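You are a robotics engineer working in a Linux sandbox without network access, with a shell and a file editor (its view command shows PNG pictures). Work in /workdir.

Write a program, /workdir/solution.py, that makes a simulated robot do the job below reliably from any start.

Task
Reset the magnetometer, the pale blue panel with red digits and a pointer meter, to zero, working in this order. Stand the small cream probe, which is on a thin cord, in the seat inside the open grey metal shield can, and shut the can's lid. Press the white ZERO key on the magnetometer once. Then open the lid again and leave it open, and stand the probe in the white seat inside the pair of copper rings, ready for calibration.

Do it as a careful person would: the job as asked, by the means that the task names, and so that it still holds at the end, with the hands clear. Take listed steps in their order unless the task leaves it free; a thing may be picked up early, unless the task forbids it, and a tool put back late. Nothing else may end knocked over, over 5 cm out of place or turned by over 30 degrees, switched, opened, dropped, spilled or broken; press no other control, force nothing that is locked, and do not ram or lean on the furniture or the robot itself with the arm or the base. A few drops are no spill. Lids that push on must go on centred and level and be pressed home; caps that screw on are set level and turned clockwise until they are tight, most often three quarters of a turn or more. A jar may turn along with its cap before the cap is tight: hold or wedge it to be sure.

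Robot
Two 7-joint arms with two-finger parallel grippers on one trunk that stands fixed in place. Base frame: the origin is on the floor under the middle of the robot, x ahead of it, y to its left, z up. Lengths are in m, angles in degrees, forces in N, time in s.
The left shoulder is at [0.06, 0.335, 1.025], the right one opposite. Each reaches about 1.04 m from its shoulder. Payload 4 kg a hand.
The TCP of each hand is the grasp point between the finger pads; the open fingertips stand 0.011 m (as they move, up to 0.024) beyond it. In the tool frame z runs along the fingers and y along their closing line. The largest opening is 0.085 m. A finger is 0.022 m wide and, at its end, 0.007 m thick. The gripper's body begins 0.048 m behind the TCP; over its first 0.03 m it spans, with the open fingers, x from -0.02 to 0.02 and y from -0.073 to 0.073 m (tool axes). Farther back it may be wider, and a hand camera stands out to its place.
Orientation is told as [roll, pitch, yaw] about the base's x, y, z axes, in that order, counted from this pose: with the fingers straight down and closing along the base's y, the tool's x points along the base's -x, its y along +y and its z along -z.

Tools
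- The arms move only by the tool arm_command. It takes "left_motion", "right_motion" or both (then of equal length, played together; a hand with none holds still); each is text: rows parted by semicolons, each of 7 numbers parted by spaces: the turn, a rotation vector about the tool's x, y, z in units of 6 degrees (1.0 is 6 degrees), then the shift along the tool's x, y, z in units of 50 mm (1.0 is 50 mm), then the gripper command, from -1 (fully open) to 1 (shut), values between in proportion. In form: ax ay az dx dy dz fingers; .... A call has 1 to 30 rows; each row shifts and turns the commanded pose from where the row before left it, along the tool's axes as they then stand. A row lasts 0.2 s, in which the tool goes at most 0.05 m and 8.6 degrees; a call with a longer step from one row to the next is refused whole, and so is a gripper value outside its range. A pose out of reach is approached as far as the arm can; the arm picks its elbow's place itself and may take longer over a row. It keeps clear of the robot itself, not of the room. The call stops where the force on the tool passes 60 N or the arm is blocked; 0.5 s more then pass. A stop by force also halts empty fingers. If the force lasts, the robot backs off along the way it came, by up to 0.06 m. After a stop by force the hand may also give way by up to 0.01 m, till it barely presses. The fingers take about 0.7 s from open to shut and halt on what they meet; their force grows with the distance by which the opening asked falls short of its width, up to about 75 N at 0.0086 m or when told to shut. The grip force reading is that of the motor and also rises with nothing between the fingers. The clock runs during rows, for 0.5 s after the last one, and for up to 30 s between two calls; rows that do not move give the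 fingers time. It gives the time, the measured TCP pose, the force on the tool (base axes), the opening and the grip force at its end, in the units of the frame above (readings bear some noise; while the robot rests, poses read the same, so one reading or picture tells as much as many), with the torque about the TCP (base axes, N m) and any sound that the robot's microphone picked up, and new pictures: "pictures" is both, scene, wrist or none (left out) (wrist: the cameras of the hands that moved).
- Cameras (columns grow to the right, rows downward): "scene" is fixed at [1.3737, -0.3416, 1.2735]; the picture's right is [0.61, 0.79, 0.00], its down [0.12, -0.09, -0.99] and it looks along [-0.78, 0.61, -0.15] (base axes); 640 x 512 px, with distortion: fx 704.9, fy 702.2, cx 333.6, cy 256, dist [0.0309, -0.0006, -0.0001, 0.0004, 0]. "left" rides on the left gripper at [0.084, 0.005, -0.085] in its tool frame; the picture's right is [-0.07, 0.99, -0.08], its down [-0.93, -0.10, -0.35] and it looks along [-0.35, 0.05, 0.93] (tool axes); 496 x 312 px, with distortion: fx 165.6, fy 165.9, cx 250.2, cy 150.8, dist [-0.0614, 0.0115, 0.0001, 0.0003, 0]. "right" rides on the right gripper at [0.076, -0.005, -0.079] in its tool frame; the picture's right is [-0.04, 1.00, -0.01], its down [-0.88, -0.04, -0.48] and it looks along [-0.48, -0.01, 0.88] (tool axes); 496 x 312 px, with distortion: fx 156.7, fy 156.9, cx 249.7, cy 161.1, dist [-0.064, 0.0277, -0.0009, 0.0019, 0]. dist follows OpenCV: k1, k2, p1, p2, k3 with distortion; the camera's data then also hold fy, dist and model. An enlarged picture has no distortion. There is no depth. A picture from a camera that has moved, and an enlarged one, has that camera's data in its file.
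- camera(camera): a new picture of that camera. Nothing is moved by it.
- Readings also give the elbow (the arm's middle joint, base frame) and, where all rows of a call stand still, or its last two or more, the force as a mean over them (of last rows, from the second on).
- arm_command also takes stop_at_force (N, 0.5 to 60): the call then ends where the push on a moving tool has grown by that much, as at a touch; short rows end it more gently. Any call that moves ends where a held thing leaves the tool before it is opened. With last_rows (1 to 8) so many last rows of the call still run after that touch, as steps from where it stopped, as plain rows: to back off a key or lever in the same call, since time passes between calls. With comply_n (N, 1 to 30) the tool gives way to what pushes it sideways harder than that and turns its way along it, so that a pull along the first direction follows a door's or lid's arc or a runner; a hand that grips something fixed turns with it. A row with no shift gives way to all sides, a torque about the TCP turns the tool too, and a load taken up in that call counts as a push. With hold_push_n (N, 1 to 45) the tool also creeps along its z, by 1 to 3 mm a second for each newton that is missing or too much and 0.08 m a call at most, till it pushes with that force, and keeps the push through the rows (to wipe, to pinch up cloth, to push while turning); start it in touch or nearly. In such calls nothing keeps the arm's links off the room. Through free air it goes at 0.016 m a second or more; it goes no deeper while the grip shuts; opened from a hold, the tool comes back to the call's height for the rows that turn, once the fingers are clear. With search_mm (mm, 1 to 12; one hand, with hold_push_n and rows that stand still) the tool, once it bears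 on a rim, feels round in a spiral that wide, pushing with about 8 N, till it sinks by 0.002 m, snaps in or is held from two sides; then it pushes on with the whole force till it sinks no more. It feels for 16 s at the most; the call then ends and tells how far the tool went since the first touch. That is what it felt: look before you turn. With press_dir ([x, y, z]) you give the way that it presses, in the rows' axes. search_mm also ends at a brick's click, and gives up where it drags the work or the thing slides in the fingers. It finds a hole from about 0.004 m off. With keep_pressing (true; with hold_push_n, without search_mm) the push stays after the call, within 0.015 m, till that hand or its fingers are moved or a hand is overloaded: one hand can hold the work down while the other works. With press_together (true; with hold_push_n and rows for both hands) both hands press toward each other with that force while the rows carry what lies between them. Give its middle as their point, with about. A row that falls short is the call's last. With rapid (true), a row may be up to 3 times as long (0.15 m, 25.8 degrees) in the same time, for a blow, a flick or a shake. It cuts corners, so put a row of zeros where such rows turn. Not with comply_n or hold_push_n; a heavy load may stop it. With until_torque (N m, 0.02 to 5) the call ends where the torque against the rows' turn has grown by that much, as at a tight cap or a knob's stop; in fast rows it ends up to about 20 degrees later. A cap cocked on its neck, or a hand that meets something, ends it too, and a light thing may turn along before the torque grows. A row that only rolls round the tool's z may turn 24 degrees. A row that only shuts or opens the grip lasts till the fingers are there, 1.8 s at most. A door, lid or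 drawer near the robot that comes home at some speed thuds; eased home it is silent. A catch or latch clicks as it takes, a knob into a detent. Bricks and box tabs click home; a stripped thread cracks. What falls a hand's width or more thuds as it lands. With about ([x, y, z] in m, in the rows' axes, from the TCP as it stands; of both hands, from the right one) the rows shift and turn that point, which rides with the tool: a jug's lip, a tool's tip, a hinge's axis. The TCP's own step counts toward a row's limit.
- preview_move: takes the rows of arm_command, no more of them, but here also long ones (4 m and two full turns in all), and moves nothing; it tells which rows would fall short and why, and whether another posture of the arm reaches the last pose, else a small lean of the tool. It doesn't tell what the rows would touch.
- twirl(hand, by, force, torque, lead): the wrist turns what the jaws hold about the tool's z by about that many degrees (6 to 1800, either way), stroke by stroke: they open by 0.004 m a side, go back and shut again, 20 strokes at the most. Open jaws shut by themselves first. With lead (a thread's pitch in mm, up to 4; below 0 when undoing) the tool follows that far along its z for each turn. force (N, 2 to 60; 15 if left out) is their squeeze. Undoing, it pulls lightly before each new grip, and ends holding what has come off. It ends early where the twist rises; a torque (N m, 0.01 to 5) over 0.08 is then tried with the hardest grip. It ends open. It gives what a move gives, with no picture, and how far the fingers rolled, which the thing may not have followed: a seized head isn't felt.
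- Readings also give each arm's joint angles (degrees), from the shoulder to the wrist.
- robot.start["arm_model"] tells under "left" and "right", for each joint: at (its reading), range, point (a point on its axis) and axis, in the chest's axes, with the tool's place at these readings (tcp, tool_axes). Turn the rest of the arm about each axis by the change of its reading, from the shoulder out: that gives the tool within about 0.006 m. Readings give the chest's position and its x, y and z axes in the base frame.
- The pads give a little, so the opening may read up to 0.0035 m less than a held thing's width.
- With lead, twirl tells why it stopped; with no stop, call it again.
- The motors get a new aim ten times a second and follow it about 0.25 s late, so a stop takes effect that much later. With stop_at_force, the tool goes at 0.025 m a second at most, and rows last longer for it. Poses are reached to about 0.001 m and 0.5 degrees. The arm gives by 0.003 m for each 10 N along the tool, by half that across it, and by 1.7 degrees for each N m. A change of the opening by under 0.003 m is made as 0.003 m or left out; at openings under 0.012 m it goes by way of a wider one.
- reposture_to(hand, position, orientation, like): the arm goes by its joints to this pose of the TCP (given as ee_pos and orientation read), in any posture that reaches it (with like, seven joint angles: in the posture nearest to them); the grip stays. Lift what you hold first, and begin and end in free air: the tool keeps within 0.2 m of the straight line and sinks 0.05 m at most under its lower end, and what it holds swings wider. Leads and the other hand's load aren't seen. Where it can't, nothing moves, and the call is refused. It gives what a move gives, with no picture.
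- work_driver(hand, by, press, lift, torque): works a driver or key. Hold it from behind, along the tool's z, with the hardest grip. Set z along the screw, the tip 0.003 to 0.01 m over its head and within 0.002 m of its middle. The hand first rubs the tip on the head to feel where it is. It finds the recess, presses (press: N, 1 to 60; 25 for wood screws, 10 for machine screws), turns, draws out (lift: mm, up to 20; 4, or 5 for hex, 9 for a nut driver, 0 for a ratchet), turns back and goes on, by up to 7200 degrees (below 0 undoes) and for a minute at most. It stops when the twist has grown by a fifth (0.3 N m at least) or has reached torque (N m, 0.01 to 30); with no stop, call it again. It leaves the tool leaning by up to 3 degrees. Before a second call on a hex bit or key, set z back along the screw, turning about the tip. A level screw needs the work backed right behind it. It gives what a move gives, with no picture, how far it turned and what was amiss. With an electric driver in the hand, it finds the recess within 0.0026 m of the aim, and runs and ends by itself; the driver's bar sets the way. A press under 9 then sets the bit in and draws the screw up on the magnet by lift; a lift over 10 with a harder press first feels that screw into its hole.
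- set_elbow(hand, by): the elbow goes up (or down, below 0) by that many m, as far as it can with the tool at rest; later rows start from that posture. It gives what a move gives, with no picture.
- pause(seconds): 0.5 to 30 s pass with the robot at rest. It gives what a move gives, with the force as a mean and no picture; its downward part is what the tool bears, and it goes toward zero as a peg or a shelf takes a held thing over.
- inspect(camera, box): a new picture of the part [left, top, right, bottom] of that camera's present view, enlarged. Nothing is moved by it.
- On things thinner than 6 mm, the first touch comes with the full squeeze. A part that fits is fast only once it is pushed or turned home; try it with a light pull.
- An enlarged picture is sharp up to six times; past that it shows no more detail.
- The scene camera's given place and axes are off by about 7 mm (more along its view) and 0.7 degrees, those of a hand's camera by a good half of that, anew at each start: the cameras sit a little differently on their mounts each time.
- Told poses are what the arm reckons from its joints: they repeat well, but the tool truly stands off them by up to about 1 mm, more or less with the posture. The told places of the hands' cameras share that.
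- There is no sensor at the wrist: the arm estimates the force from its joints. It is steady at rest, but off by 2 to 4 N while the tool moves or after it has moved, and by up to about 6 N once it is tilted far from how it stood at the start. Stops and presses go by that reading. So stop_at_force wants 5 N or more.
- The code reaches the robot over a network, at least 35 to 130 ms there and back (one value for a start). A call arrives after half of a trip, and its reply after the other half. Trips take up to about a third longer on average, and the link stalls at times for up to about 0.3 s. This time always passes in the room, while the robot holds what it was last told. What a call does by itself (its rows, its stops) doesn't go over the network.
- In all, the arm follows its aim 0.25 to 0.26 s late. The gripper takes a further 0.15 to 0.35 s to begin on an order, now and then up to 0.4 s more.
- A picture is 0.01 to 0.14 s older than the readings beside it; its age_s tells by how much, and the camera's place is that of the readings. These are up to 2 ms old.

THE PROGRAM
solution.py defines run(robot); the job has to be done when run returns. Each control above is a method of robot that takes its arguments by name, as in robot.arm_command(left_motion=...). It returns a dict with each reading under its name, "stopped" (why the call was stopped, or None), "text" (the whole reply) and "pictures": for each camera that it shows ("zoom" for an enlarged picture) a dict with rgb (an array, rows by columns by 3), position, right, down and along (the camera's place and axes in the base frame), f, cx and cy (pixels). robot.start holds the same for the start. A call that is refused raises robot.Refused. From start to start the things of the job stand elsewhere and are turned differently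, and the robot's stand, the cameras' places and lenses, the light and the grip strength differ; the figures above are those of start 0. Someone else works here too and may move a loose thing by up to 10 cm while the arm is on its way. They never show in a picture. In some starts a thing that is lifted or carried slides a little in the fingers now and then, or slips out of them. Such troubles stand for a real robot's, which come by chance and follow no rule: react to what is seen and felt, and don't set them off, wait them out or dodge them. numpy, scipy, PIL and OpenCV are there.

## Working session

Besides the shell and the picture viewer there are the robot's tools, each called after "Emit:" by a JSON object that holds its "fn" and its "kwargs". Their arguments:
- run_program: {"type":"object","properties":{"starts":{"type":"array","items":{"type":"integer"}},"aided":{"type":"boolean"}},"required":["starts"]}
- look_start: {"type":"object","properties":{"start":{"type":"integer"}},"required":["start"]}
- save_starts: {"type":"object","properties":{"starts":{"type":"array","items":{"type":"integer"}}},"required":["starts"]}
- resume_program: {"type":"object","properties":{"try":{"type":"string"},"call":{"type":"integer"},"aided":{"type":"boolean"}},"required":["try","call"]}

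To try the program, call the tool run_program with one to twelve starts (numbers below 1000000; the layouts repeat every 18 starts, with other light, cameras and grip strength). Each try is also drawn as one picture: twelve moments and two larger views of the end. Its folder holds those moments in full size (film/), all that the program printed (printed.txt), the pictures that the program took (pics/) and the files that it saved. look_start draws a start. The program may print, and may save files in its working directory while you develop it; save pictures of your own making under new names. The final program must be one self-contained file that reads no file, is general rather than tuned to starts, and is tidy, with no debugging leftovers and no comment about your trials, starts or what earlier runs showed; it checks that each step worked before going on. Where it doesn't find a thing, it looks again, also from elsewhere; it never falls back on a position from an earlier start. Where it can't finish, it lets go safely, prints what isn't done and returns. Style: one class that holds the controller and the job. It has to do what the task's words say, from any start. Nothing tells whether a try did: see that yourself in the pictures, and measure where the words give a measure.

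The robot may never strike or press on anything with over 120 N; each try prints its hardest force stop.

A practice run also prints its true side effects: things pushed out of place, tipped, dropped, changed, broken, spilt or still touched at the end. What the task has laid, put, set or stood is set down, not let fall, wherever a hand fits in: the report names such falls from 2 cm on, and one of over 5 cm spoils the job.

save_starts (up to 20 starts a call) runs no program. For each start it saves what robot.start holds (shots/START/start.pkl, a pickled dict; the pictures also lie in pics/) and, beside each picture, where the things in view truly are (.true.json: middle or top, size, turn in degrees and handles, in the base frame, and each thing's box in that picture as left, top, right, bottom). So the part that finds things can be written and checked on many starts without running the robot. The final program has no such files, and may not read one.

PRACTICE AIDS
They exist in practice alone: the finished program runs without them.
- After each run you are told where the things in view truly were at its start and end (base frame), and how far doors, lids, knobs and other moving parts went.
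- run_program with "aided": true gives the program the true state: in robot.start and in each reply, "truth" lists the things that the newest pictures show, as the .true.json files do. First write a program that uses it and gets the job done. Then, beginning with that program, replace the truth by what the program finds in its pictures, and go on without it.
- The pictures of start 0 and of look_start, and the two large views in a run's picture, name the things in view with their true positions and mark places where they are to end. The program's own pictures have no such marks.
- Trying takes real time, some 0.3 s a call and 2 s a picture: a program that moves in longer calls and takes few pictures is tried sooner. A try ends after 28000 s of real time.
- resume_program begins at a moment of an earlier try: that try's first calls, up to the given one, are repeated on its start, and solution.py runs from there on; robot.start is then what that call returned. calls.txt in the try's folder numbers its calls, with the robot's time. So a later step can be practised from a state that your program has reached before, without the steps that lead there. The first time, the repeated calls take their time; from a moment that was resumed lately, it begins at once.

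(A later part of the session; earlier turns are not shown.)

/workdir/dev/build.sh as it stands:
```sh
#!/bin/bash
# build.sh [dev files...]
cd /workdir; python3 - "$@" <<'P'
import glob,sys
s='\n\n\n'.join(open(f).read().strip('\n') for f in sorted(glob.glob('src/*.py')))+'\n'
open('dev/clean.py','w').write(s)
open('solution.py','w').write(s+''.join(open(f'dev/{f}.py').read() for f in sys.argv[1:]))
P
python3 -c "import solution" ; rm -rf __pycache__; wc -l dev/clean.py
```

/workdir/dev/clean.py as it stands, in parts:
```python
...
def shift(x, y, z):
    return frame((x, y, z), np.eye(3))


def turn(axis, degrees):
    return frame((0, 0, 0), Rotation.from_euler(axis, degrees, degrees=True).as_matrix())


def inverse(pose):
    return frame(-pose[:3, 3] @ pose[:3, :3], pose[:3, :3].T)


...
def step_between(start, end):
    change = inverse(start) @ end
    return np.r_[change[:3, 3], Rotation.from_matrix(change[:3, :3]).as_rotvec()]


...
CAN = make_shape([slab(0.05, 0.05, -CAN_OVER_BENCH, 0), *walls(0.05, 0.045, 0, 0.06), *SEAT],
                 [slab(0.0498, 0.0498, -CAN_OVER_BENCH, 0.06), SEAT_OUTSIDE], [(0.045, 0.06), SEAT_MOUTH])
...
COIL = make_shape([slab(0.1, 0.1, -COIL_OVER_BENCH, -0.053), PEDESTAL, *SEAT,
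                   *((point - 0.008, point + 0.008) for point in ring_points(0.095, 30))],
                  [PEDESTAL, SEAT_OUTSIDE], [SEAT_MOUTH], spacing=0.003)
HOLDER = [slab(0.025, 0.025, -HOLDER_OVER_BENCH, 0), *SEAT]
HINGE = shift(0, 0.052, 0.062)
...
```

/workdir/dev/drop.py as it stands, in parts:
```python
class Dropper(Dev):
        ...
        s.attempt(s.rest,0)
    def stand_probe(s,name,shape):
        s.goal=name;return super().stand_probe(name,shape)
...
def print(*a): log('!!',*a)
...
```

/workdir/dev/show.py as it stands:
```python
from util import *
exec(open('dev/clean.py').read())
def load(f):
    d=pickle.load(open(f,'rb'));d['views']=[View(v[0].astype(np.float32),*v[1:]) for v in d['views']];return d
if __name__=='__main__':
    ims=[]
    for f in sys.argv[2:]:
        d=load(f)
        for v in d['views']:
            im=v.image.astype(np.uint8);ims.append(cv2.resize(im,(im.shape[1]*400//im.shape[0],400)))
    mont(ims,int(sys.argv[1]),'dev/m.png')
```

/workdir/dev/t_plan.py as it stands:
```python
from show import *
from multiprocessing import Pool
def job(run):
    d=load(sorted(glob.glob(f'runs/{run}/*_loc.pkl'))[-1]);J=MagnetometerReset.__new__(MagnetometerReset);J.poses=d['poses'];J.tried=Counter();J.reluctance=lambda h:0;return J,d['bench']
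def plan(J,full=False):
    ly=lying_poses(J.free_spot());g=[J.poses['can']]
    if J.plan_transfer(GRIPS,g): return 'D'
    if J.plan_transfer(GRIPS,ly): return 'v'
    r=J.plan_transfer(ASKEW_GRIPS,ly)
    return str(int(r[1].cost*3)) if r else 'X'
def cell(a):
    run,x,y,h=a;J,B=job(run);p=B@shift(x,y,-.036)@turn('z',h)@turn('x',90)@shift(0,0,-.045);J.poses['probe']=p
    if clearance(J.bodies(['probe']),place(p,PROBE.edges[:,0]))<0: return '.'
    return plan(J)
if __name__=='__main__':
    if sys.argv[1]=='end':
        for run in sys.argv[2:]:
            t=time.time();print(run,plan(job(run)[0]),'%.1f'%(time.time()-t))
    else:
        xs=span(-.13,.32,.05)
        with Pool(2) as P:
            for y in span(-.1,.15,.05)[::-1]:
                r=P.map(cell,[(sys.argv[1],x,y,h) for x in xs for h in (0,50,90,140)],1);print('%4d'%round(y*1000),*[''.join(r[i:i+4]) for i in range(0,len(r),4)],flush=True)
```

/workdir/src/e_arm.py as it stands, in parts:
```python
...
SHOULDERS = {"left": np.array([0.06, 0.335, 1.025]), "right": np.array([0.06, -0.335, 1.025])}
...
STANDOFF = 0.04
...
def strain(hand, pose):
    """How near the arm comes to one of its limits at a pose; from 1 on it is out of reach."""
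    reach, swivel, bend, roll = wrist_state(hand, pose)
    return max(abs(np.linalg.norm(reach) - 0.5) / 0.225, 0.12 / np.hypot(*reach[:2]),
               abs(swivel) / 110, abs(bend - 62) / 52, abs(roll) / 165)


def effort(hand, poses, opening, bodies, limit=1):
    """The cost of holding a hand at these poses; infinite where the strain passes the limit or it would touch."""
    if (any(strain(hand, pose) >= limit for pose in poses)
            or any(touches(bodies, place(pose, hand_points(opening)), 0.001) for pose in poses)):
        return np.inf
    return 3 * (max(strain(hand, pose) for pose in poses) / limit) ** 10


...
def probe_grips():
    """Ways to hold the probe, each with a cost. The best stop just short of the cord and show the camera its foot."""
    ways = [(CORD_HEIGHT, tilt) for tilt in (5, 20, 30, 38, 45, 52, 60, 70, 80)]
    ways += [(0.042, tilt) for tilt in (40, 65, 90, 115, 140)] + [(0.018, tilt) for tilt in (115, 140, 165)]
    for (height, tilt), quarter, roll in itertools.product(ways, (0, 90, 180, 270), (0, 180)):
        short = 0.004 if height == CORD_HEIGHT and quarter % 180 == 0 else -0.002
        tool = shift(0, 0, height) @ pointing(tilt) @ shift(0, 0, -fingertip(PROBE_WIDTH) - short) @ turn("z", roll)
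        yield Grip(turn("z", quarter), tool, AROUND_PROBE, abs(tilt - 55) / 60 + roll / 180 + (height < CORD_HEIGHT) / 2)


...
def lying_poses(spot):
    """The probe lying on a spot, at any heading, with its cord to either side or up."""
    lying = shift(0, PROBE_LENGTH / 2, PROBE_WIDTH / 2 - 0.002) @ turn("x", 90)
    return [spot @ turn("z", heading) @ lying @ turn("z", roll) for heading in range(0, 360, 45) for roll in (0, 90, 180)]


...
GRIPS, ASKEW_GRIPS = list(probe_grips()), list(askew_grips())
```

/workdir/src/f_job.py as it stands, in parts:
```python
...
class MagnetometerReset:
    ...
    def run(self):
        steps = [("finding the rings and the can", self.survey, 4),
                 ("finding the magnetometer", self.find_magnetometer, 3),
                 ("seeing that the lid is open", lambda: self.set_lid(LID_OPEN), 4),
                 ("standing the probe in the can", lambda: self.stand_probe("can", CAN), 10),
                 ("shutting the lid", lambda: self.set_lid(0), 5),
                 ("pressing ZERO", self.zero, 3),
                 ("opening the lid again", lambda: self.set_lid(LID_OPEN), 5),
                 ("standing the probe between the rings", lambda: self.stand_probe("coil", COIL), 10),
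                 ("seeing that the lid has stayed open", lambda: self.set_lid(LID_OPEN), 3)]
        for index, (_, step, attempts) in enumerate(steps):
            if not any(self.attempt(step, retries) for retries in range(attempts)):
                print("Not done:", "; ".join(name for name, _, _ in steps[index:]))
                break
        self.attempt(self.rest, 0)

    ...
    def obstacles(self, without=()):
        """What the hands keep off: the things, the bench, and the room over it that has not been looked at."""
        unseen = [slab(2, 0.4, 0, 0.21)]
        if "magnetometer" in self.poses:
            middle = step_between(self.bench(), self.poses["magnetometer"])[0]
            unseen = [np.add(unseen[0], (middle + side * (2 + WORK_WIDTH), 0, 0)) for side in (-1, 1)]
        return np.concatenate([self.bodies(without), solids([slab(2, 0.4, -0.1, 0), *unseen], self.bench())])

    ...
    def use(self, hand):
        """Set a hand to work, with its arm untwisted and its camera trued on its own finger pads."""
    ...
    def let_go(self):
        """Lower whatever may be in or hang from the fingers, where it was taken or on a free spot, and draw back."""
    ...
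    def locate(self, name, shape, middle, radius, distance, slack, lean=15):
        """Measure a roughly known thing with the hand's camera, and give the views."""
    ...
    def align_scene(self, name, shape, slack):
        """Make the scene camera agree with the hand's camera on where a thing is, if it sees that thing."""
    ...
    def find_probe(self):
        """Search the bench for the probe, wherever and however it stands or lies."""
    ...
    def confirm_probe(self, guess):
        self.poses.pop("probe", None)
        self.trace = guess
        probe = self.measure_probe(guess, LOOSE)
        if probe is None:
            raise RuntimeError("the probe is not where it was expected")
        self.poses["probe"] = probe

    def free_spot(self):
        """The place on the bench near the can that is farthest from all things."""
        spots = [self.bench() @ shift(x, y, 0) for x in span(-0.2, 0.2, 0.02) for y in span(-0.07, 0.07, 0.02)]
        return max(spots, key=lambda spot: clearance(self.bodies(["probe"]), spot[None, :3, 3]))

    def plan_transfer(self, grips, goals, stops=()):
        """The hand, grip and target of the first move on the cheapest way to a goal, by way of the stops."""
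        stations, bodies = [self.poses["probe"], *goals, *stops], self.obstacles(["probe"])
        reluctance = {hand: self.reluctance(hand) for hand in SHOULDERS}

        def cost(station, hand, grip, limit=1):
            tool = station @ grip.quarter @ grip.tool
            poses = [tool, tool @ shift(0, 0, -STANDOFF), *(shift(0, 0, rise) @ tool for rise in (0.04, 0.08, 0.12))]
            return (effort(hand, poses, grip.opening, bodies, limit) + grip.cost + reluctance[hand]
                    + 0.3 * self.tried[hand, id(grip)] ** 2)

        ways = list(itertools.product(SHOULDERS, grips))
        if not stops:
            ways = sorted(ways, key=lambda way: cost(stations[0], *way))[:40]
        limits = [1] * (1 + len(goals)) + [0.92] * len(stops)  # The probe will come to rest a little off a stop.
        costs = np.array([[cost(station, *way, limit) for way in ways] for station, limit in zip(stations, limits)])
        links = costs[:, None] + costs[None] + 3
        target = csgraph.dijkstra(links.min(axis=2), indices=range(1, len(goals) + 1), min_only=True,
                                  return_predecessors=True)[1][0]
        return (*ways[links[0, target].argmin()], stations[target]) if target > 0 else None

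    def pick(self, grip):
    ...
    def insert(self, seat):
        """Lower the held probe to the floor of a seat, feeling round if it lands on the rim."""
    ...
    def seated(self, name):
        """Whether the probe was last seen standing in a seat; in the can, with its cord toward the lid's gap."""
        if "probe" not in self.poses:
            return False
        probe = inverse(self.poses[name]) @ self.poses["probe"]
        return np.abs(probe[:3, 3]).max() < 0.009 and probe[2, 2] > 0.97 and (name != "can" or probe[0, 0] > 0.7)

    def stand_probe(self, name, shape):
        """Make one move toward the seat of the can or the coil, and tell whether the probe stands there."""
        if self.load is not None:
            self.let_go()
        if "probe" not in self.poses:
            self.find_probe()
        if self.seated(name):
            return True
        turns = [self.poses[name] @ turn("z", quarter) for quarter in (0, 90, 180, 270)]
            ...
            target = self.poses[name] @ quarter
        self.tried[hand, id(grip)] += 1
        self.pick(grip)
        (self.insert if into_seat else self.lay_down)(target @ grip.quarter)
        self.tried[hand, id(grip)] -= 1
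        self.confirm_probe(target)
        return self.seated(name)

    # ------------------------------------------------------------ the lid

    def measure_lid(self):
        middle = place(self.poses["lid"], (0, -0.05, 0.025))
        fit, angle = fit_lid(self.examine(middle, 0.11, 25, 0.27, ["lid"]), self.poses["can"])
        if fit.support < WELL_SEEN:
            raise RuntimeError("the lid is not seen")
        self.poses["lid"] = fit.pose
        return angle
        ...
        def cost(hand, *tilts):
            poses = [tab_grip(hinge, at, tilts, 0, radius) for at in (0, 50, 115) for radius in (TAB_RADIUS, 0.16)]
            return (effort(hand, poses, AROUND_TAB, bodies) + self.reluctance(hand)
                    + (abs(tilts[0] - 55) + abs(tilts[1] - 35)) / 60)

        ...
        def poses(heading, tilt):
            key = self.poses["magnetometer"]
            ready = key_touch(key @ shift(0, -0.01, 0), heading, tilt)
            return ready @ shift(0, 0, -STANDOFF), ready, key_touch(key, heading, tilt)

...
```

```bash
cd /workdir && cat > /tmp/p.py <<'E'
import sys;sys.path.insert(0,'dev')
from t_plan import *
for run,name in(('030_start246','can'),('030_start248','coil')):
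    J,B=job(run);bodies=J.obstacles(['probe']);print(run,step_between(B,J.free_spot())[:2]*1000,list(J.poses))
    def ok(st,lim=1):
        out=set()
        for h in SHOULDERS:
            for i,g in enumerate(GRIPS):
                t=st@g.quarter@g.tool
                if effort(h,[t,t@shift(0,0,-STANDOFF),*(shift(0,0,r)@t for r in(.04,.08,.12))],g.opening,bodies,lim)<np.inf: out.add((h[0],i//8,i%8//2,i%2))
        return out
    f=lambda S:' '.join(sorted({f'{h}{w}'+"'"*r for h,w,q,r in S}))
    print(' goal',f(ok(J.poses[name])));print(' src',f(ok(J.poses['probe'])))
    for k,p in enumerate(lying_poses(J.free_spot())[::3]): print('  ',45*k,f(ok(p,.92)),'|',f(ok(shift(0,0,.002)@p)-ok(p,.92)))
E
python3 /tmp/p.py
```

```text
030_start246 [180.22 -71.59] ['coil', 'can', 'lid', 'magnetometer', 'holder', 'probe']
 goal l0 l0' l1 l1' l2 l2' l3 l3' l4 l4' l5 l5' l6 l6' l9 l9' r7 r7'
 src l10 l10' l11 l11' l5 l5' l6 l6' l7 l7' l8 l8' r2' r3' r4 r4' r9'
   0 l10 l10' l11 l11' l12 l12' l3' l4 l4' l5 l5' l6 l6' l7 l7' l8 l8' l9' r5' | l14 l14' l2' r4' r6'
   45 l10 l10' l11 l11' l12 l14 l5' l6 l6' l7 l7' l8 l8' | 
   90 l10 l10' l11 l11' l12 l8 l8' | l7'
   135 l11 l12 l8 | l14
   180 l10 l10' l11 l11' l12 l12' l13 l14 l14' l15 l7 l7' l8 l8' | 
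   225 l10' l11 l11' l12 l12' l14 l14' l7' l8' | 
   270 l10' l11 l11' l8' | l12 l12'
   315 l10' l11' l7' l8' | r2'
030_start248 [180.2  -71.27] ['coil', 'can', 'lid', 'magnetometer', 'holder', 'probe']
 goal l0 l0' l1 l1' l2 l3
 src l10 l10' l11 l11' l12 l5 l5' l6 l6' l7 l7' l8 l8' r10 r10' r5 r5' r6 r6' r7 r7'
   0 l10 l10' l11 l11' l3' l4 l4' l5 l5' l6 l6' l7 l7' l8 l8' l9' r5' r6' | l12 l12' l2' r10' r7'
   45 l10 l10' l11 l11' l12 l14 l5' l6 l6' l7 l7' l8 l8' r5' | r6 r6'
   90 l11 l11' l12 l8 l8' | 
   135 l11 l12 l14 l8 r13 r15 | 
   180 l10 l10' l11 l11' l12 l12' l13 l14 l14' l15 l8 l8' r14 | l7 l7' r12
   225 l10' l11 l11' l12 l12' l14 l14' l7' l8' | 
   270 l10' l11 l11' l8' | 
   315 l10' l11' l7' l8' r2' r3' r4 r4' r9' | r5 r5'
```

```bash
cd /workdir && python3 - <<'E'
import sys;sys.path.insert(0,'dev');from ed import *
sub('e','''def effort(hand, poses, opening, bodies, limit=1):
    """The cost of holding a hand at these poses; infinite where the strain passes the limit or it would touch."""
    if (any(strain(hand, pose) >= limit for''','''def effort(hand, poses, opening, bodies):
    """The cost of holding a hand at these poses; infinite where it is out of reach or would touch."""
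    if (any(strain(hand, pose) >= 1 for''')
sub('e','3 * (max(strain(hand, pose) for pose in poses) / limit) ** 10','3 * max(strain(hand, pose) for pose in poses) ** 10')
sub('e','for tilt in (40, 65, 90, 115, 140)','for tilt in (65, 90, 115, 140)')
sub('f','''        limits = [1] * (1 + len(goals)) + [0.92] * len(stops)  # The probe will come to rest a little off a stop.
        costs = np.array([[cost(station, *way, limit) for way in ways] for station, limit in zip(stations, limits)])
''','''        costs = np.array([[cost(station, *way) for way in ways] for station in stations])
''')
sub('f','def cost(station, hand, grip, limit=1):','def cost(station, hand, grip):')
sub('f','effort(hand, poses, grip.opening, bodies, limit)','effort(hand, poses, grip.opening, bodies)')
cut('f','    def stand_probe','    # ------------------------------------------------------------ the lid','''    def stand_probe(self, name):
        """Make one move toward the seat of the can or the coil, and tell whether the probe stands there."""
        if self.load is not None:
            self.let_go()
        if "probe" not in self.poses:
            self.find_probe()
        if self.seated(name):
            return True
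        turns = {seat: [self.poses[seat] @ turn("z", quarter) for quarter in (0, 90, 180, 270)] for seat in SEATS}
        goals, lying = turns["can"][:1] if name == "can" else turns["coil"], lying_poses(self.free_spot())
        plan = (self.plan_transfer(GRIPS, goals) or self.plan_transfer(GRIPS, goals, turns["can"] + lying)
                or self.plan_transfer(ASKEW_GRIPS, lying))
        if plan is None:
            del self.poses["probe"]
            raise RuntimeError("no hand can take the probe as it lies")
        hand, grip, target = plan
        self.use(hand)
        seat = next((seat for seat in SEATS if any(target is pose for pose in turns[seat])), None)
        if seat:
            quarter = inverse(self.poses[seat]) @ target
            self.locate(seat, SEATS[seat], (0, 0, 0.02), 0.07, 0.24, 0.02)
            self.align_scene(seat, SEATS[seat], 0.012)
            target = self.poses[seat] @ quarter
        self.tried[hand, id(grip)] += 1
        self.pick(grip)
        (self.insert if seat else self.lay_down)(target @ grip.quarter)
        self.confirm_probe(target)
        self.tried[hand, id(grip)] -= self.seated(name)
        return self.seated(name)

''')
sub('f','self.stand_probe("can", CAN)','self.stand_probe("can")');sub('f','self.stand_probe("coil", COIL)','self.stand_probe("coil")')
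sub('b','HOLDER = ','SEATS = {"can": CAN, "coil": COIL}\nHOLDER = ')
for f in('drop','endure'):
    s=open(f'dev/{f}.py').read().replace(',CAN)',')').replace(',COIL)',')').replace('name,shape','name').replace('),7)','),9)');open(f'dev/{f}.py','w').write(s)
E
dev/build.sh wrap; c() { sed -E 's/sup 0\./sup /; s/q \[[^]]*\]//; s/ +/ /g; s/\[ /[/g; s/([0-9])\.[0-9]*([] ,])/\1\2/g; s/moved \[[^]]*\]//; s/row .*asked;/STOP/' | cut -c1-130; }; grep -A18 "plan ('right', 'quarter', -90.0" runs/030_start240/log.txt | c | tail -16 | uniq -w 9
```

```text
1314 dev/clean.py
124_CAN 2 [0 0 0] [-0 -0 -0] sup 85 
125_CAN 1 [0 -0 -1 ] [0 -0 -0] sup 84 
 #126 t241 r [-53 -55 136] F [-1 -2 0] w44 115.0
 #127 t244 r [237 -116 24] F [0 -3 1] w44 115.0
129_PROBE 2 [151 -56 -36] [25 83 -29] sup 92  centre [188 -82 -33] true centre [187 -82 -32 ] tilt 95
 #130 t248 r [222 -106 -12] F [0 -2 -1] w44 115.0
 #131 t249 r [222 -106 -12] F [0 -2 -1] w28 115.0
 #132 t251 r [222 -106 28] F [0 -1 -2] w28 115.0
 #133 t257 r [0 -18 132] F [0 -1 0] w28 115.0
135_PROBE 2 [0 -0 43] [0 -0 -0] sup 88  centre [0 -1 88] true centre [0 -0 89 ] tilt 179
 #136 t259 r [0 -16 131] F [0 -2 -1] w28 115.0
 #137 t261 r [0 -17 108] F [-1 -2 2] w28 115.0
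 #138 t262 r [-0 -17 107] F [-1 -2 4] w28 STOP 115.0
 #139 t263 r [0 -17 136] F [-1 -3 -1] w28 115.0
```

Emit:
{"fn": "run_program", "kwargs": {"starts": [249,250,251,252,253,254,255,256,257,258,259,260], "aided": true}}

```text
start 249: the program ran to its end; ended at 263 s after 170 calls; force stops 0; side effects: none; picture: runs/031_start249/film.png
truly, at the start (base frame, m): fluxgate probe middle [0.711, 0.43, 0.903], turned -42.0 degrees; shield can seat top [0.502, 0.512, 0.9], turned -42.0 degrees; shield can lid middle [0.563, 0.59, 1.007], turned to 104.1 degrees (shut 0.0, open 115.0); magnetometer zero key middle [0.615, 0.703, 0.97], slid to -0.0 (shut 0.0, open 0.002); calibration coil seat top [0.29, 0.665, 0.925], turned -42.0 degrees; radiation counter count key middle [0.659, 0.663, 1.182], slid to -0.0 (shut 0.0, open 0.002); radiation counter volts dial middle [0.565, 0.738, 1.192], turned to -75.0 degrees (shut -75.0, open 75.0); magnetometer scale key middle [0.659, 0.663, 0.97], slid to -0.0 (shut 0.0, open 0.002)
truly, at the end (base frame, m): fluxgate probe middle [0.289, 0.665, 0.97], turned -44.0 degrees; shield can seat top [0.502, 0.512, 0.9], turned -42.0 degrees; shield can lid middle [0.565, 0.593, 1.002], turned to 109.3 degrees (shut 0.0, open 115.0); magnetometer zero key middle [0.615, 0.703, 0.97], slid to -0.0 (shut 0.0, open 0.002); calibration coil seat top [0.29, 0.665, 0.925], turned -42.0 degrees; probe cord middle [0.497, 0.549, 0.988]; radiation counter count key middle [0.659, 0.663, 1.182], slid to -0.0 (shut 0.0, open 0.002); radiation counter volts dial middle [0.565, 0.738, 1.192], turned to -75.0 degrees (shut -75.0, open 75.0)
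truly, parts that move: shield can lid turns from 0 (shut) to 115 (open) degrees: 104.1 at the start, -0 to 109.6 on the way, 109.3 at the end; magnetometer zero key slides from 0 (shut) to 2 (open) mm: -0 at the start, -0 to -0 on the way, -0 at the end; radiation counter count key slides from 0 (shut) to 2 (open) mm: -0 at the start, -0 to -0 on the way, -0 at the end; radiation counter volts dial turns from -75 (shut) to 75 (open) degrees: -75 at the start, -75 to -75 on the way, -75 at the end; magnetometer scale key slides from 0 (shut) to 2 (open) mm: -0 at the start, -0 to -0 on the way, -0 at the end; magnetometer coil dial turns from -75 (shut) to 75 (open) degrees: -75 at the start, -75 to -75 on the way, -75 at the end; magnetometer power switch turns from -7 (shut) to 7 (open) degrees: 7 at the start, 7 to 7 on the way, 7 at the end; ionosonde power switch turns from -7 (shut) to 7 (open) degrees: -7 at the start, -7 to -7 on the way, -7 at the end

start 250: the program ran to its end; ended at 253 s after 169 calls; force stops 0; side effects: none; picture: runs/031_start250/film.png
truly, at the start (base frame, m): fluxgate probe middle [0.682, 0.46, 0.897], turned -38.0 degrees; shield can seat top [0.467, 0.527, 0.894], turned -38.0 degrees; shield can lid middle [0.527, 0.615, 0.991], turned to 115.0 degrees (shut 0.0, open 115.0); magnetometer zero key middle [0.566, 0.725, 0.964], slid to -0.0 (shut 0.0, open 0.002); calibration coil seat top [0.244, 0.664, 0.919], turned -38.0 degrees
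truly, at the end (base frame, m): fluxgate probe middle [0.246, 0.664, 0.964], turned -41.0 degrees; shield can seat top [0.467, 0.527, 0.894], turned -38.0 degrees; shield can lid middle [0.524, 0.612, 0.996], turned to 109.2 degrees (shut 0.0, open 115.0); magnetometer zero key middle [0.566, 0.725, 0.964], slid to -0.0 (shut 0.0, open 0.002); calibration coil seat top [0.244, 0.664, 0.919], turned -38.0 degrees; probe cord middle [0.46, 0.564, 0.982]; radiation counter count key middle [0.613, 0.688, 1.175], slid to -0.0 (shut 0.0, open 0.002); radiation counter volts dial middle [0.514, 0.756, 1.185], turned to -75.0 degrees (shut -75.0, open 75.0)
truly, parts that move: shield can lid turns from 0 (shut) to 115 (open) degrees: 115 at the start, -0 to 115 on the way, 109.2 at the end; magnetometer zero key slides from 0 (shut) to 2 (open) mm: -0 at the start, -0 to -0 on the way, -0 at the end; radiation counter count key slides from 0 (shut) to 2 (open) mm: -0 at the start, -0 to -0 on the way, -0 at the end; radiation counter volts dial turns from -75 (shut) to 75 (open) degrees: -75 at the start, -75 to -75 on the way, -75 at the end; magnetometer scale key slides from 0 (shut) to 2 (open) mm: -0 at the start, -0 to -0 on the way, -0 at the end; magnetometer coil dial turns from -75 (shut) to 75 (open) degrees: -75 at the start, -75 to -75 on the way, -75 at the end; radiation counter power switch turns from -7 (shut) to 7 (open) degrees: -7 at the start, -7 to -7 on the way, -7 at the end; magnetometer power switch turns from -7 (shut) to 7 (open) degrees: 7 at the start, 7 to 7 on the way, 7 at the end

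start 251: the program ran to its end; ended at 261 s after 169 calls; force stops 0; side effects: none; picture: runs/031_start251/film.png
truly, at the start (base frame, m): fluxgate probe middle [0.44, -0.699, 0.909], turned -132.0 degrees; shield can seat top [0.522, -0.489, 0.906], turned -132.0 degrees; shield can lid middle [0.599, -0.549, 1.013], turned to 103.2 degrees (shut 0.0, open 115.0); magnetometer zero key middle [0.713, -0.602, 0.976], slid to -0.0 (shut 0.0, open 0.002); calibration coil seat top [0.674, -0.276, 0.931], turned -132.0 degrees; radiation counter count key middle [0.673, -0.646, 1.187], slid to -0.0 (shut 0.0, open 0.002); radiation counter volts dial middle [0.747, -0.552, 1.197], turned to -75.0 degrees (shut -75.0, open 75.0)
truly, at the end (base frame, m): fluxgate probe middle [0.674, -0.277, 0.976], turned -134.0 degrees; shield can seat top [0.522, -0.489, 0.906], turned -132.0 degrees; shield can lid middle [0.602, -0.552, 1.008], turned to 109.0 degrees (shut 0.0, open 115.0); magnetometer zero key middle [0.713, -0.602, 0.976], slid to -0.0 (shut 0.0, open 0.002); calibration coil seat top [0.674, -0.276, 0.931], turned -132.0 degrees; probe cord middle [0.559, -0.485, 0.993]; radiation counter volts dial middle [0.747, -0.552, 1.197], turned to -75.0 degrees (shut -75.0, open 75.0); radiation counter count key middle [0.673, -0.646, 1.187], slid to -0.0 (shut 0.0, open 0.002); radiation counter power switch middle [0.825, -0.474, 1.187], turned to -7.0 degrees (shut -7.0, open 7.0); magnetometer coil dial middle [0.768, -0.529, 0.986], turned to -75.0 degrees (shut -75.0, open 75.0); magnetometer scale key middle [0.673, -0.646, 0.976], slid to -0.0 (shut 0.0, open 0.002)
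truly, parts that move: shield can lid turns from 0 (shut) to 115 (open) degrees: 103.2 at the start, -0 to 109.3 on the way, 109 at the end; magnetometer zero key slides from 0 (shut) to 2 (open) mm: -0 at the start, -0 to -0 on the way, -0 at the end; radiation counter count key slides from 0 (shut) to 2 (open) mm: -0 at the start, -0 to -0 on the way, -0 at the end; radiation counter volts dial turns from -75 (shut) to 75 (open) degrees: -75 at the start, -75 to -75 on the way, -75 at the end; radiation counter power switch turns from -7 (shut) to 7 (open) degrees: -7 at the start, -7 to -7 on the way, -7 at the end; magnetometer coil dial turns from -75 (shut) to 75 (open) degrees: -75 at the start, -75 to -75 on the way, -75 at the end; magnetometer scale key slides from 0 (shut) to 2 (open) mm: -0 at the start, -0 to -0 on the way, -0 at the end; magnetometer power switch turns from -7 (shut) to 7 (open) degrees: 7 at the start, 7 to 7 on the way, 7 at the end

start 252: the program ran to its end; ended at 267 s after 170 calls; force stops 0; side effects: none; picture: runs/031_start252/film.png
truly, at the start (base frame, m): fluxgate probe middle [0.723, 0.449, 0.902], turned -40.0 degrees; shield can seat top [0.511, 0.522, 0.899], turned -40.0 degrees; shield can lid middle [0.571, 0.606, 0.999], turned to 111.7 degrees (shut 0.0, open 115.0); magnetometer zero key middle [0.615, 0.718, 0.969], slid to -0.0 (shut 0.0, open 0.002); calibration coil seat top [0.292, 0.666, 0.924], turned -40.0 degrees; radiation counter volts dial middle [0.564, 0.75, 1.19], turned to -75.0 degrees (shut -75.0, open 75.0); radiation counter count key middle [0.661, 0.679, 1.18], slid to -0.0 (shut 0.0, open 0.002); radiation counter power switch middle [0.483, 0.825, 1.18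], turned to -7.0 degrees (shut -7.0, open 7.0)
truly, at the end (base frame, m): fluxgate probe middle [0.293, 0.665, 0.969], turned -43.0 degrees; shield can seat top [0.511, 0.522, 0.899], turned -40.0 degrees; shield can lid middle [0.571, 0.606, 1.0], turned to 110.8 degrees (shut 0.0, open 115.0); magnetometer zero key middle [0.615, 0.718, 0.969], slid to -0.0 (shut 0.0, open 0.002); calibration coil seat top [0.292, 0.666, 0.924], turned -40.0 degrees; probe cord middle [0.504, 0.558, 0.987]; radiation counter count key middle [0.661, 0.679, 1.18], slid to -0.0 (shut 0.0, open 0.002); radiation counter volts dial middle [0.564, 0.75, 1.19], turned to -75.0 degrees (shut -75.0, open 75.0)
truly, parts that move: shield can lid turns from 0 (shut) to 115 (open) degrees: 111.7 at the start, -0 to 111.8 on the way, 110.8 at the end; magnetometer zero key slides from 0 (shut) to 2 (open) mm: -0 at the start, -0 to -0 on the way, -0 at the end; radiation counter volts dial turns from -75 (shut) to 75 (open) degrees: -75 at the start, -75 to -75 on the way, -75 at the end; radiation counter count key slides from 0 (shut) to 2 (open) mm: -0 at the start, -0 to -0 on the way, -0 at the end; radiation counter power switch turns from -7 (shut) to 7 (open) degrees: -7 at the start, -7 to -7 on the way, -7 at the end; magnetometer scale key slides from 0 (shut) to 2 (open) mm: -0 at the start, -0 to -0 on the way, -0 at the end; magnetometer coil dial turns from -75 (shut) to 75 (open) degrees: -75 at the start, -75 to -75 on the way, -75 at the end; magnetometer power switch turns from -7 (shut) to 7 (open) degrees: 7 at the start, 7 to 7 on the way, 7 at the end

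start 253: the program ran to its end; ended at 254 s after 170 calls; force stops 0; side effects: none; picture: runs/031_start253/film.png
truly, at the start (base frame, m): fluxgate probe middle [0.729, 0.433, 0.897], turned -42.0 degrees; shield can seat top [0.519, 0.515, 0.894], turned -42.0 degrees; shield can lid middle [0.581, 0.594, 0.999], turned to 106.0 degrees (shut 0.0, open 115.0); magnetometer zero key middle [0.632, 0.706, 0.964], slid to -0.0 (shut 0.0, open 0.002); calibration coil seat top [0.307, 0.668, 0.919], turned -42.0 degrees; radiation counter volts dial middle [0.582, 0.74, 1.185], turned to -75.0 degrees (shut -75.0, open 75.0); radiation counter power switch middle [0.504, 0.818, 1.175], turned to -7.0 degrees (shut -7.0, open 7.0); radiation counter count key middle [0.676, 0.666, 1.175], slid to -0.0 (shut 0.0, open 0.002)
truly, at the end (base frame, m): fluxgate probe middle [0.307, 0.667, 0.964], turned -44.0 degrees; shield can seat top [0.519, 0.515, 0.894], turned -42.0 degrees; shield can lid middle [0.583, 0.596, 0.996], turned to 109.5 degrees (shut 0.0, open 115.0); magnetometer zero key middle [0.632, 0.706, 0.964], slid to -0.0 (shut 0.0, open 0.002); calibration coil seat top [0.307, 0.668, 0.919], turned -42.0 degrees; probe cord middle [0.514, 0.552, 0.983]; radiation counter count key middle [0.676, 0.666, 1.175], slid to -0.0 (shut 0.0, open 0.002); radiation counter volts dial middle [0.582, 0.74, 1.185], turned to -75.0 degrees (shut -75.0, open 75.0)
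truly, parts that move: shield can lid turns from 0 (shut) to 115 (open) degrees: 106 at the start, -0 to 109.5 on the way, 109.5 at the end; magnetometer zero key slides from 0 (shut) to 2 (open) mm: -0 at the start, -0 to -0 on the way, -0 at the end; radiation counter volts dial turns from -75 (shut) to 75 (open) degrees: -75 at the start, -75 to -75 on the way, -75 at the end; radiation counter power switch turns from -7 (shut) to 7 (open) degrees: -7 at the start, -7 to -7 on the way, -7 at the end; radiation counter count key slides from 0 (shut) to 2 (open) mm: -0 at the start, -0 to -0 on the way, -0 at the end; magnetometer scale key slides from 0 (shut) to 2 (open) mm: -0 at the start, -0 to -0 on the way, -0 at the end; magnetometer coil dial turns from -75 (shut) to 75 (open) degrees: -75 at the start, -75 to -75 on the way, -75 at the end; magnetometer power switch turns from -7 (shut) to 7 (open) degrees: 7 at the start, 7 to 7 on the way, 7 at the end

start 254: the program ran to its end; ended at 259 s after 170 calls; force stops 0; side effects: none; picture: runs/031_start254/film.png
truly, at the start (base frame, m): fluxgate probe middle [0.777, 0.306, 0.903], turned -50.0 degrees; shield can seat top [0.581, 0.416, 0.9], turned -50.0 degrees; shield can lid middle [0.655, 0.487, 1.001], turned to 110.3 degrees (shut 0.0, open 115.0); magnetometer zero key middle [0.719, 0.589, 0.97], slid to -0.0 (shut 0.0, open 0.002); calibration coil seat top [0.392, 0.596, 0.925], turned -50.0 degrees; radiation counter volts dial middle [0.674, 0.63, 1.192], turned to -75.0 degrees (shut -75.0, open 75.0); radiation counter power switch middle [0.608, 0.718, 1.182], turned to -7.0 degrees (shut -7.0, open 7.0); radiation counter count key middle [0.757, 0.543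, 1.182], slid to -0.0 (shut 0.0, open 0.002); magnetometer coil dial middle [0.655, 0.653, 0.98], turned to -75.0 degrees (shut -75.0, open 75.0)
truly, at the end (base frame, m): fluxgate probe middle [0.391, 0.596, 0.97], turned -51.0 degrees; shield can seat top [0.581, 0.416, 0.9], turned -50.0 degrees; shield can lid middle [0.655, 0.487, 1.002], turned to 109.8 degrees (shut 0.0, open 115.0); magnetometer zero key middle [0.719, 0.589, 0.97], slid to -0.0 (shut 0.0, open 0.002); calibration coil seat top [0.392, 0.596, 0.925], turned -50.0 degrees; probe cord middle [0.581, 0.453, 0.988]; radiation counter volts dial middle [0.674, 0.63, 1.192], turned to -75.0 degrees (shut -75.0, open 75.0); radiation counter count key middle [0.757, 0.543, 1.182], slid to -0.0 (shut 0.0, open 0.002); radiation counter power switch middle [0.608, 0.718, 1.182], turned to -7.0 degrees (shut -7.0, open 7.0); magnetometer coil dial middle [0.655, 0.653, 0.98], turned to -75.0 degrees (shut -75.0, open 75.0); magnetometer scale key middle [0.757, 0.543, 0.97], slid to -0.0 (shut 0.0, open 0.002)
truly, parts that move: shield can lid turns from 0 (shut) to 115 (open) degrees: 110.3 at the start, -0 to 110.5 on the way, 109.8 at the end; magnetometer zero key slides from 0 (shut) to 2 (open) mm: -0 at the start, -0 to -0 on the way, -0 at the end; radiation counter volts dial turns from -75 (shut) to 75 (open) degrees: -75 at the start, -75 to -75 on the way, -75 at the end; radiation counter power switch turns from -7 (shut) to 7 (open) degrees: -7 at the start, -7 to -7 on the way, -7 at the end; radiation counter count key slides from 0 (shut) to 2 (open) mm: -0 at the start, -0 to -0 on the way, -0 at the end; magnetometer coil dial turns from -75 (shut) to 75 (open) degrees: -75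 at the start, -75 to -75 on the way, -75 at the end; magnetometer scale key slides from 0 (shut) to 2 (open) mm: -0 at the start, -0 to -0 on the way, -0 at the end; magnetometer power switch turns from -7 (shut) to 7 (open) degrees: 7 at the start, 7 to 7 on the way, 7 at the end

start 255: the program ran to its end; ended at 266 s after 176 calls; force stops 0; side effects: none; picture: runs/031_start255/film.png
truly, at the start (base frame, m): fluxgate probe middle [0.751, -0.324, 0.906], turned -96.0 degrees; shield can lid middle [0.796, -0.111, 1.003], turned to 111.3 degrees (shut 0.0, open 115.0); magnetometer zero key middle [0.913, -0.084, 0.973], slid to -0.0 (shut 0.0, open 0.002); calibration coil seat top [0.689, 0.154, 0.928], turned -96.0 degrees
truly, at the end (base frame, m): fluxgate probe middle [0.688, 0.152, 0.973], turned -98.0 degrees; shield can seat top [0.693, -0.107, 0.903], turned -96.0 degrees; shield can lid middle [0.795, -0.11, 1.005], turned to 109.0 degrees (shut 0.0, open 115.0); magnetometer zero key middle [0.913, -0.084, 0.973], slid to -0.0 (shut 0.0, open 0.002); calibration coil seat top [0.689, 0.154, 0.928], turned -96.0 degrees; lead castle lid middle [0.623, -0.583, 0.964], turned to -0.0 degrees (shut 0.0, open 105.0); alloy absorber middle [0.505, -0.878, 0.899], turned -135.0 degrees
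truly, parts that move: shield can lid turns from 0 (shut) to 115 (open) degrees: 111.3 at the start, -0 to 111.9 on the way, 109 at the end; magnetometer zero key slides from 0 (shut) to 2 (open) mm: -0 at the start, -0 to -0 on the way, -0 at the end; lead castle lid turns from 0 (shut) to 105 (open) degrees: -0 at the start, -0 to -0 on the way, -0 at the end; radiation counter count key slides from 0 (shut) to 2 (open) mm: -0 at the start, -0 to -0 on the way, -0 at the end; radiation counter volts dial turns from -75 (shut) to 75 (open) degrees: -75 at the start, -75 to -75 on the way, -75 at the end; magnetometer scale key slides from 0 (shut) to 2 (open) mm: -0 at the start, -0 to -0 on the way, -0 at the end; magnetometer coil dial turns from -75 (shut) to 75 (open) degrees: -75 at the start, -75 to -75 on the way, -75 at the end; radiation counter power switch turns from -7 (shut) to 7 (open) degrees: -7 at the start, -7 to -7 on the way, -7 at the end

start 256: the program ran to its end; ended at 267 s after 170 calls; force stops 0; side effects: none; picture: runs/031_start256/film.png
truly, at the start (base frame, m): fluxgate probe middle [0.699, 0.402, 0.911], turned -42.0 degrees; shield can seat top [0.489, 0.483, 0.908], turned -42.0 degrees; shield can lid middle [0.552, 0.564, 1.011], turned to 108.9 degrees (shut 0.0, open 115.0); magnetometer zero key middle [0.602, 0.674, 0.978], slid to -0.0 (shut 0.0, open 0.002); calibration coil seat top [0.276, 0.635, 0.933], turned -42.0 degrees; radiation counter volts dial middle [0.552, 0.709, 1.2], turned to -75.0 degrees (shut -75.0, open 75.0); radiation counter count key middle [0.646, 0.634, 1.19], slid to -0.0 (shut 0.0, open 0.002); radiation counter power switch middle [0.474, 0.787, 1.19],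 turned to -7.0 degrees (shut -7.0, open 7.0); magnetometer coil dial middle [0.529, 0.729, 0.988], turned to -75.0 degrees (shut -75.0, open 75.0); magnetometer scale key middle [0.646, 0.634, 0.978], slid to -0.0 (shut 0.0, open 0.002)
truly, at the end (base frame, m): fluxgate probe middle [0.277, 0.632, 0.978], turned -44.0 degrees; shield can seat top [0.489, 0.483, 0.908], turned -42.0 degrees; shield can lid middle [0.552, 0.564, 1.01], turned to 109.5 degrees (shut 0.0, open 115.0); magnetometer zero key middle [0.602, 0.674, 0.978], slid to -0.0 (shut 0.0, open 0.002); calibration coil seat top [0.276, 0.635, 0.933], turned -42.0 degrees; probe cord middle [0.484, 0.519, 0.996]; radiation counter count key middle [0.646, 0.634, 1.19], slid to -0.0 (shut 0.0, open 0.002); radiation counter volts dial middle [0.552, 0.709, 1.2], turned to -75.0 degrees (shut -75.0, open 75.0); magnetometer scale key middle [0.646, 0.634, 0.978], slid to -0.0 (shut 0.0, open 0.002)
truly, parts that move: shield can lid turns from 0 (shut) to 115 (open) degrees: 108.9 at the start, -0 to 109.5 on the way, 109.5 at the end; magnetometer zero key slides from 0 (shut) to 2 (open) mm: -0 at the start, -0 to -0 on the way, -0 at the end; radiation counter volts dial turns from -75 (shut) to 75 (open) degrees: -75 at the start, -75 to -75 on the way, -75 at the end; radiation counter count key slides from 0 (shut) to 2 (open) mm: -0 at the start, -0 to -0 on the way, -0 at the end; radiation counter power switch turns from -7 (shut) to 7 (open) degrees: -7 at the start, -7 to -7 on the way, -7 at the end; magnetometer coil dial turns from -75 (shut) to 75 (open) degrees: -75 at the start, -75 to -75 on the way, -75 at the end; magnetometer scale key slides from 0 (shut) to 2 (open) mm: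 -0 at the start, -0 to -0 on the way, -0 at the end; magnetometer power switch turns from -7 (shut) to 7 (open) degrees: 7 at the start, 7 to 7 on the way, 7 at the end

start 257: the program ran to its end; ended at 346 s after 217 calls; force stops 0; side effects: none; picture: runs/031_start257/film.png
truly, at the start (base frame, m): fluxgate probe middle [0.804, -0.231, 0.899], turned -91.0 degrees; shield can seat top [0.727, -0.021, 0.896], turned -91.0 degrees; shield can lid middle [0.826, -0.014, 1.001], turned to 106.2 degrees (shut 0.0, open 115.0); magnetometer zero key middle [0.944, 0.022, 0.966], slid to -0.0 (shut 0.0, open 0.002); calibration coil seat top [0.699, 0.24, 0.921], turned -91.0 degrees; lead absorber middle [0.591, -0.72, 0.892], turned 126.0 degrees; alloy absorber middle [0.623, -0.697, 0.892], turned 126.0 degrees
truly, at the end (base frame, m): fluxgate probe middle [0.699, 0.237, 0.966], turned -91.0 degrees; shield can seat top [0.727, -0.021, 0.896], turned -91.0 degrees; shield can lid middle [0.829, -0.014, 0.998], turned to 109.1 degrees (shut 0.0, open 115.0); magnetometer zero key middle [0.944, 0.022, 0.966], slid to -0.0 (shut 0.0, open 0.002); calibration coil seat top [0.699, 0.24, 0.921], turned -91.0 degrees; lead absorber middle [0.591, -0.72, 0.892], turned 126.0 degrees; alloy absorber middle [0.623, -0.697, 0.892], turned 126.0 degrees; absorber stand middle [0.607, -0.708, 0.86], turned 126.0 degrees
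truly, parts that move: shield can lid turns from 0 (shut) to 115 (open) degrees: 106.2 at the start, -0 to 109.6 on the way, 109.1 at the end; magnetometer zero key slides from 0 (shut) to 2 (open) mm: -0 at the start, -0 to -0 on the way, -0 at the end; lead castle lid turns from 0 (shut) to 105 (open) degrees: -0 at the start, -0 to -0 on the way, -0 at the end; radiation counter count key slides from 0 (shut) to 2 (open) mm: -0 at the start, -0 to -0 on the way, -0 at the end; radiation counter volts dial turns from -75 (shut) to 75 (open) degrees: -75 at the start, -75 to -75 on the way, -75 at the end; magnetometer scale key slides from 0 (shut) to 2 (open) mm: -0 at the start, -0 to -0 on the way, -0 at the end; magnetometer coil dial turns from -75 (shut) to 75 (open) degrees: -75 at the start, -75 to -75 on the way, -75 at the end; magnetometer power switch turns from -7 (shut) to 7 (open) degrees: 7 at the start, 7 to 7 on the way, 7 at the end
Trouble: the probe slipped

start 258: the program ran to its end; ended at 285 s after 179 calls; force stops 0; side effects: none; picture: runs/031_start258/film.png
truly, at the start (base frame, m): fluxgate probe middle [0.815, -0.2, 0.903], turned -87.0 degrees; shield can lid middle [0.829, 0.019, 0.997], turned to 115.0 degrees (shut 0.0, open 115.0); magnetometer zero key middle [0.938, 0.062, 0.97], slid to -0.0 (shut 0.0, open 0.002); calibration coil seat top [0.68, 0.264, 0.925], turned -87.0 degrees
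truly, at the end (base frame, m): fluxgate probe middle [0.681, 0.262, 0.97], turned -89.0 degrees; shield can seat top [0.724, 0.006, 0.9], turned -87.0 degrees; shield can lid middle [0.824, 0.018, 1.004], turned to 107.8 degrees (shut 0.0, open 115.0); magnetometer zero key middle [0.938, 0.062, 0.97], slid to -0.0 (shut 0.0, open 0.002); calibration coil seat top [0.68, 0.264, 0.925], turned -87.0 degrees
truly, parts that move: shield can lid turns from 0 (shut) to 115 (open) degrees: 115 at the start, -0 to 115 on the way, 107.8 at the end; magnetometer zero key slides from 0 (shut) to 2 (open) mm: -0 at the start, -0 to -0 on the way, -0 at the end; lead castle lid turns from 0 (shut) to 105 (open) degrees: -0 at the start, -0 to -0 on the way, -0 at the end; radiation counter count key slides from 0 (shut) to 2 (open) mm: -0 at the start, -0 to -0 on the way, -0 at the end; radiation counter volts dial turns from -75 (shut) to 75 (open) degrees: -75 at the start, -75 to -75 on the way, -75 at the end; magnetometer scale key slides from 0 (shut) to 2 (open) mm: -0 at the start, -0 to -0 on the way, -0 at the end; magnetometer coil dial turns from -75 (shut) to 75 (open) degrees: -75 at the start, -75 to -75 on the way, -75 at the end; radiation counter power switch turns from -7 (shut) to 7 (open) degrees: -7 at the start, -7 to -7 on the way, -7 at the end

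start 259: the program ran to its end; ended at 267 s after 175 calls; force stops 0; side effects: none; picture: runs/031_start259/film.png
truly, at the start (base frame, m): fluxgate probe middle [0.75, -0.341, 0.901], turned -94.0 degrees; shield can lid middle [0.786, -0.125, 0.998], turned to 111.0 degrees (shut 0.0, open 115.0); magnetometer zero key middle [0.902, -0.095, 0.968], slid to -0.0 (shut 0.0, open 0.002); calibration coil seat top [0.669, 0.135, 0.923], turned -94.0 degrees
truly, at the end (base frame, m): fluxgate probe middle [0.668, 0.135, 0.968], turned -95.0 degrees; shield can seat top [0.683, -0.126, 0.898], turned -94.0 degrees; shield can lid middle [0.782, -0.125, 1.003], turned to 105.0 degrees (shut 0.0, open 115.0); magnetometer zero key middle [0.902, -0.095, 0.968], slid to -0.0 (shut 0.0, open 0.002); calibration coil seat top [0.669, 0.135, 0.923], turned -94.0 degrees; lead castle lid middle [0.632, -0.604, 0.959], turned to -0.0 degrees (shut 0.0, open 105.0); alloy absorber middle [0.553, -0.761, 0.894], turned 144.0 degrees; lead absorber middle [0.531, -0.792, 0.894], turned 144.0 degrees; absorber stand middle [0.542, -0.776, 0.862], turned 144.0 degrees
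truly, parts that move: shield can lid turns from 0 (shut) to 115 (open) degrees: 111 at the start, 0 to 111.4 on the way, 105 at the end; magnetometer zero key slides from 0 (shut) to 2 (open) mm: -0 at the start, -0 to -0 on the way, -0 at the end; lead castle lid turns from 0 (shut) to 105 (open) degrees: -0 at the start, -0 to -0 on the way, -0 at the end; radiation counter count key slides from 0 (shut) to 2 (open) mm: -0 at the start, -0 to -0 on the way, -0 at the end; radiation counter volts dial turns from -75 (shut) to 75 (open) degrees: -75 at the start, -75 to -75 on the way, -75 at the end; magnetometer scale key slides from 0 (shut) to 2 (open) mm: -0 at the start, -0 to -0 on the way, -0 at the end; magnetometer coil dial turns from -75 (shut) to 75 (open) degrees: -75 at the start, -75 to -75 on the way, -75 at the end; magnetometer power switch turns from -7 (shut) to 7 (open) degrees: 7 at the start, 7 to 7 on the way, 7 at the end

start 260: the program ran to its end; ended at 346 s after 232 calls; force stops 0; side effects: none; picture: runs/031_start260/film.png
truly, at the start (base frame, m): fluxgate probe middle [0.761, 0.328, 0.906], turned -49.0 degrees; shield can seat top [0.563, 0.434, 0.903], turned -49.0 degrees; shield can lid middle [0.631, 0.503, 1.01], turned to 102.3 degrees (shut 0.0, open 115.0); magnetometer zero key middle [0.697, 0.611, 0.973], slid to -0.0 (shut 0.0, open 0.002); calibration coil seat top [0.37, 0.611, 0.928], turned -49.0 degrees
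truly, at the end (base frame, m): fluxgate probe middle [0.37, 0.611, 0.973], turned 42.0 degrees; shield can seat top [0.563, 0.434, 0.903], turned -49.0 degrees; shield can lid middle [0.634, 0.505, 1.007], turned to 106.7 degrees (shut 0.0, open 115.0); magnetometer zero key middle [0.697, 0.611, 0.973], slid to -0.0 (shut 0.0, open 0.002); calibration coil seat top [0.37, 0.611, 0.928], turned -49.0 degrees; radiation counter count key middle [0.736, 0.565, 1.184], slid to -0.0 (shut 0.0, open 0.002); radiation counter volts dial middle [0.652, 0.651, 1.194], turned to -75.0 degrees (shut -75.0, open 75.0); probe cord middle [0.578, 0.546, 0.9]; radiation counter power switch middle [0.584, 0.737, 1.184], turned to -7.0 degrees (shut -7.0, open 7.0); magnetometer scale key middle [0.736, 0.565, 0.973], slid to -0.0 (shut 0.0, open 0.002); magnetometer coil dial middle [0.632, 0.673, 0.983], turned to -75.0 degrees (shut -75.0, open 75.0)
truly, parts that move: shield can lid turns from 0 (shut) to 115 (open) degrees: 102.3 at the start, -0 to 107 on the way, 106.7 at the end; magnetometer zero key slides from 0 (shut) to 2 (open) mm: -0 at the start, -0 to -0 on the way, -0 at the end; radiation counter count key slides from 0 (shut) to 2 (open) mm: -0 at the start, -0 to -0 on the way, -0 at the end; radiation counter volts dial turns from -75 (shut) to 75 (open) degrees: -75 at the start, -75 to -75 on the way, -75 at the end; radiation counter power switch turns from -7 (shut) to 7 (open) degrees: -7 at the start, -7 to -7 on the way, -7 at the end; magnetometer scale key slides from 0 (shut) to 2 (open) mm: -0 at the start, -0 to -0 on the way, -0 at the end; magnetometer coil dial turns from -75 (shut) to 75 (open) degrees: -75 at the start, -75 to -75 on the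 way, -75 at the end; magnetometer power switch turns from -7 (shut) to 7 (open) degrees: 7 at the start, 7 to 7 on the way, 7 at the end
Trouble: the probe slipped
Trouble: the probe slipped
```

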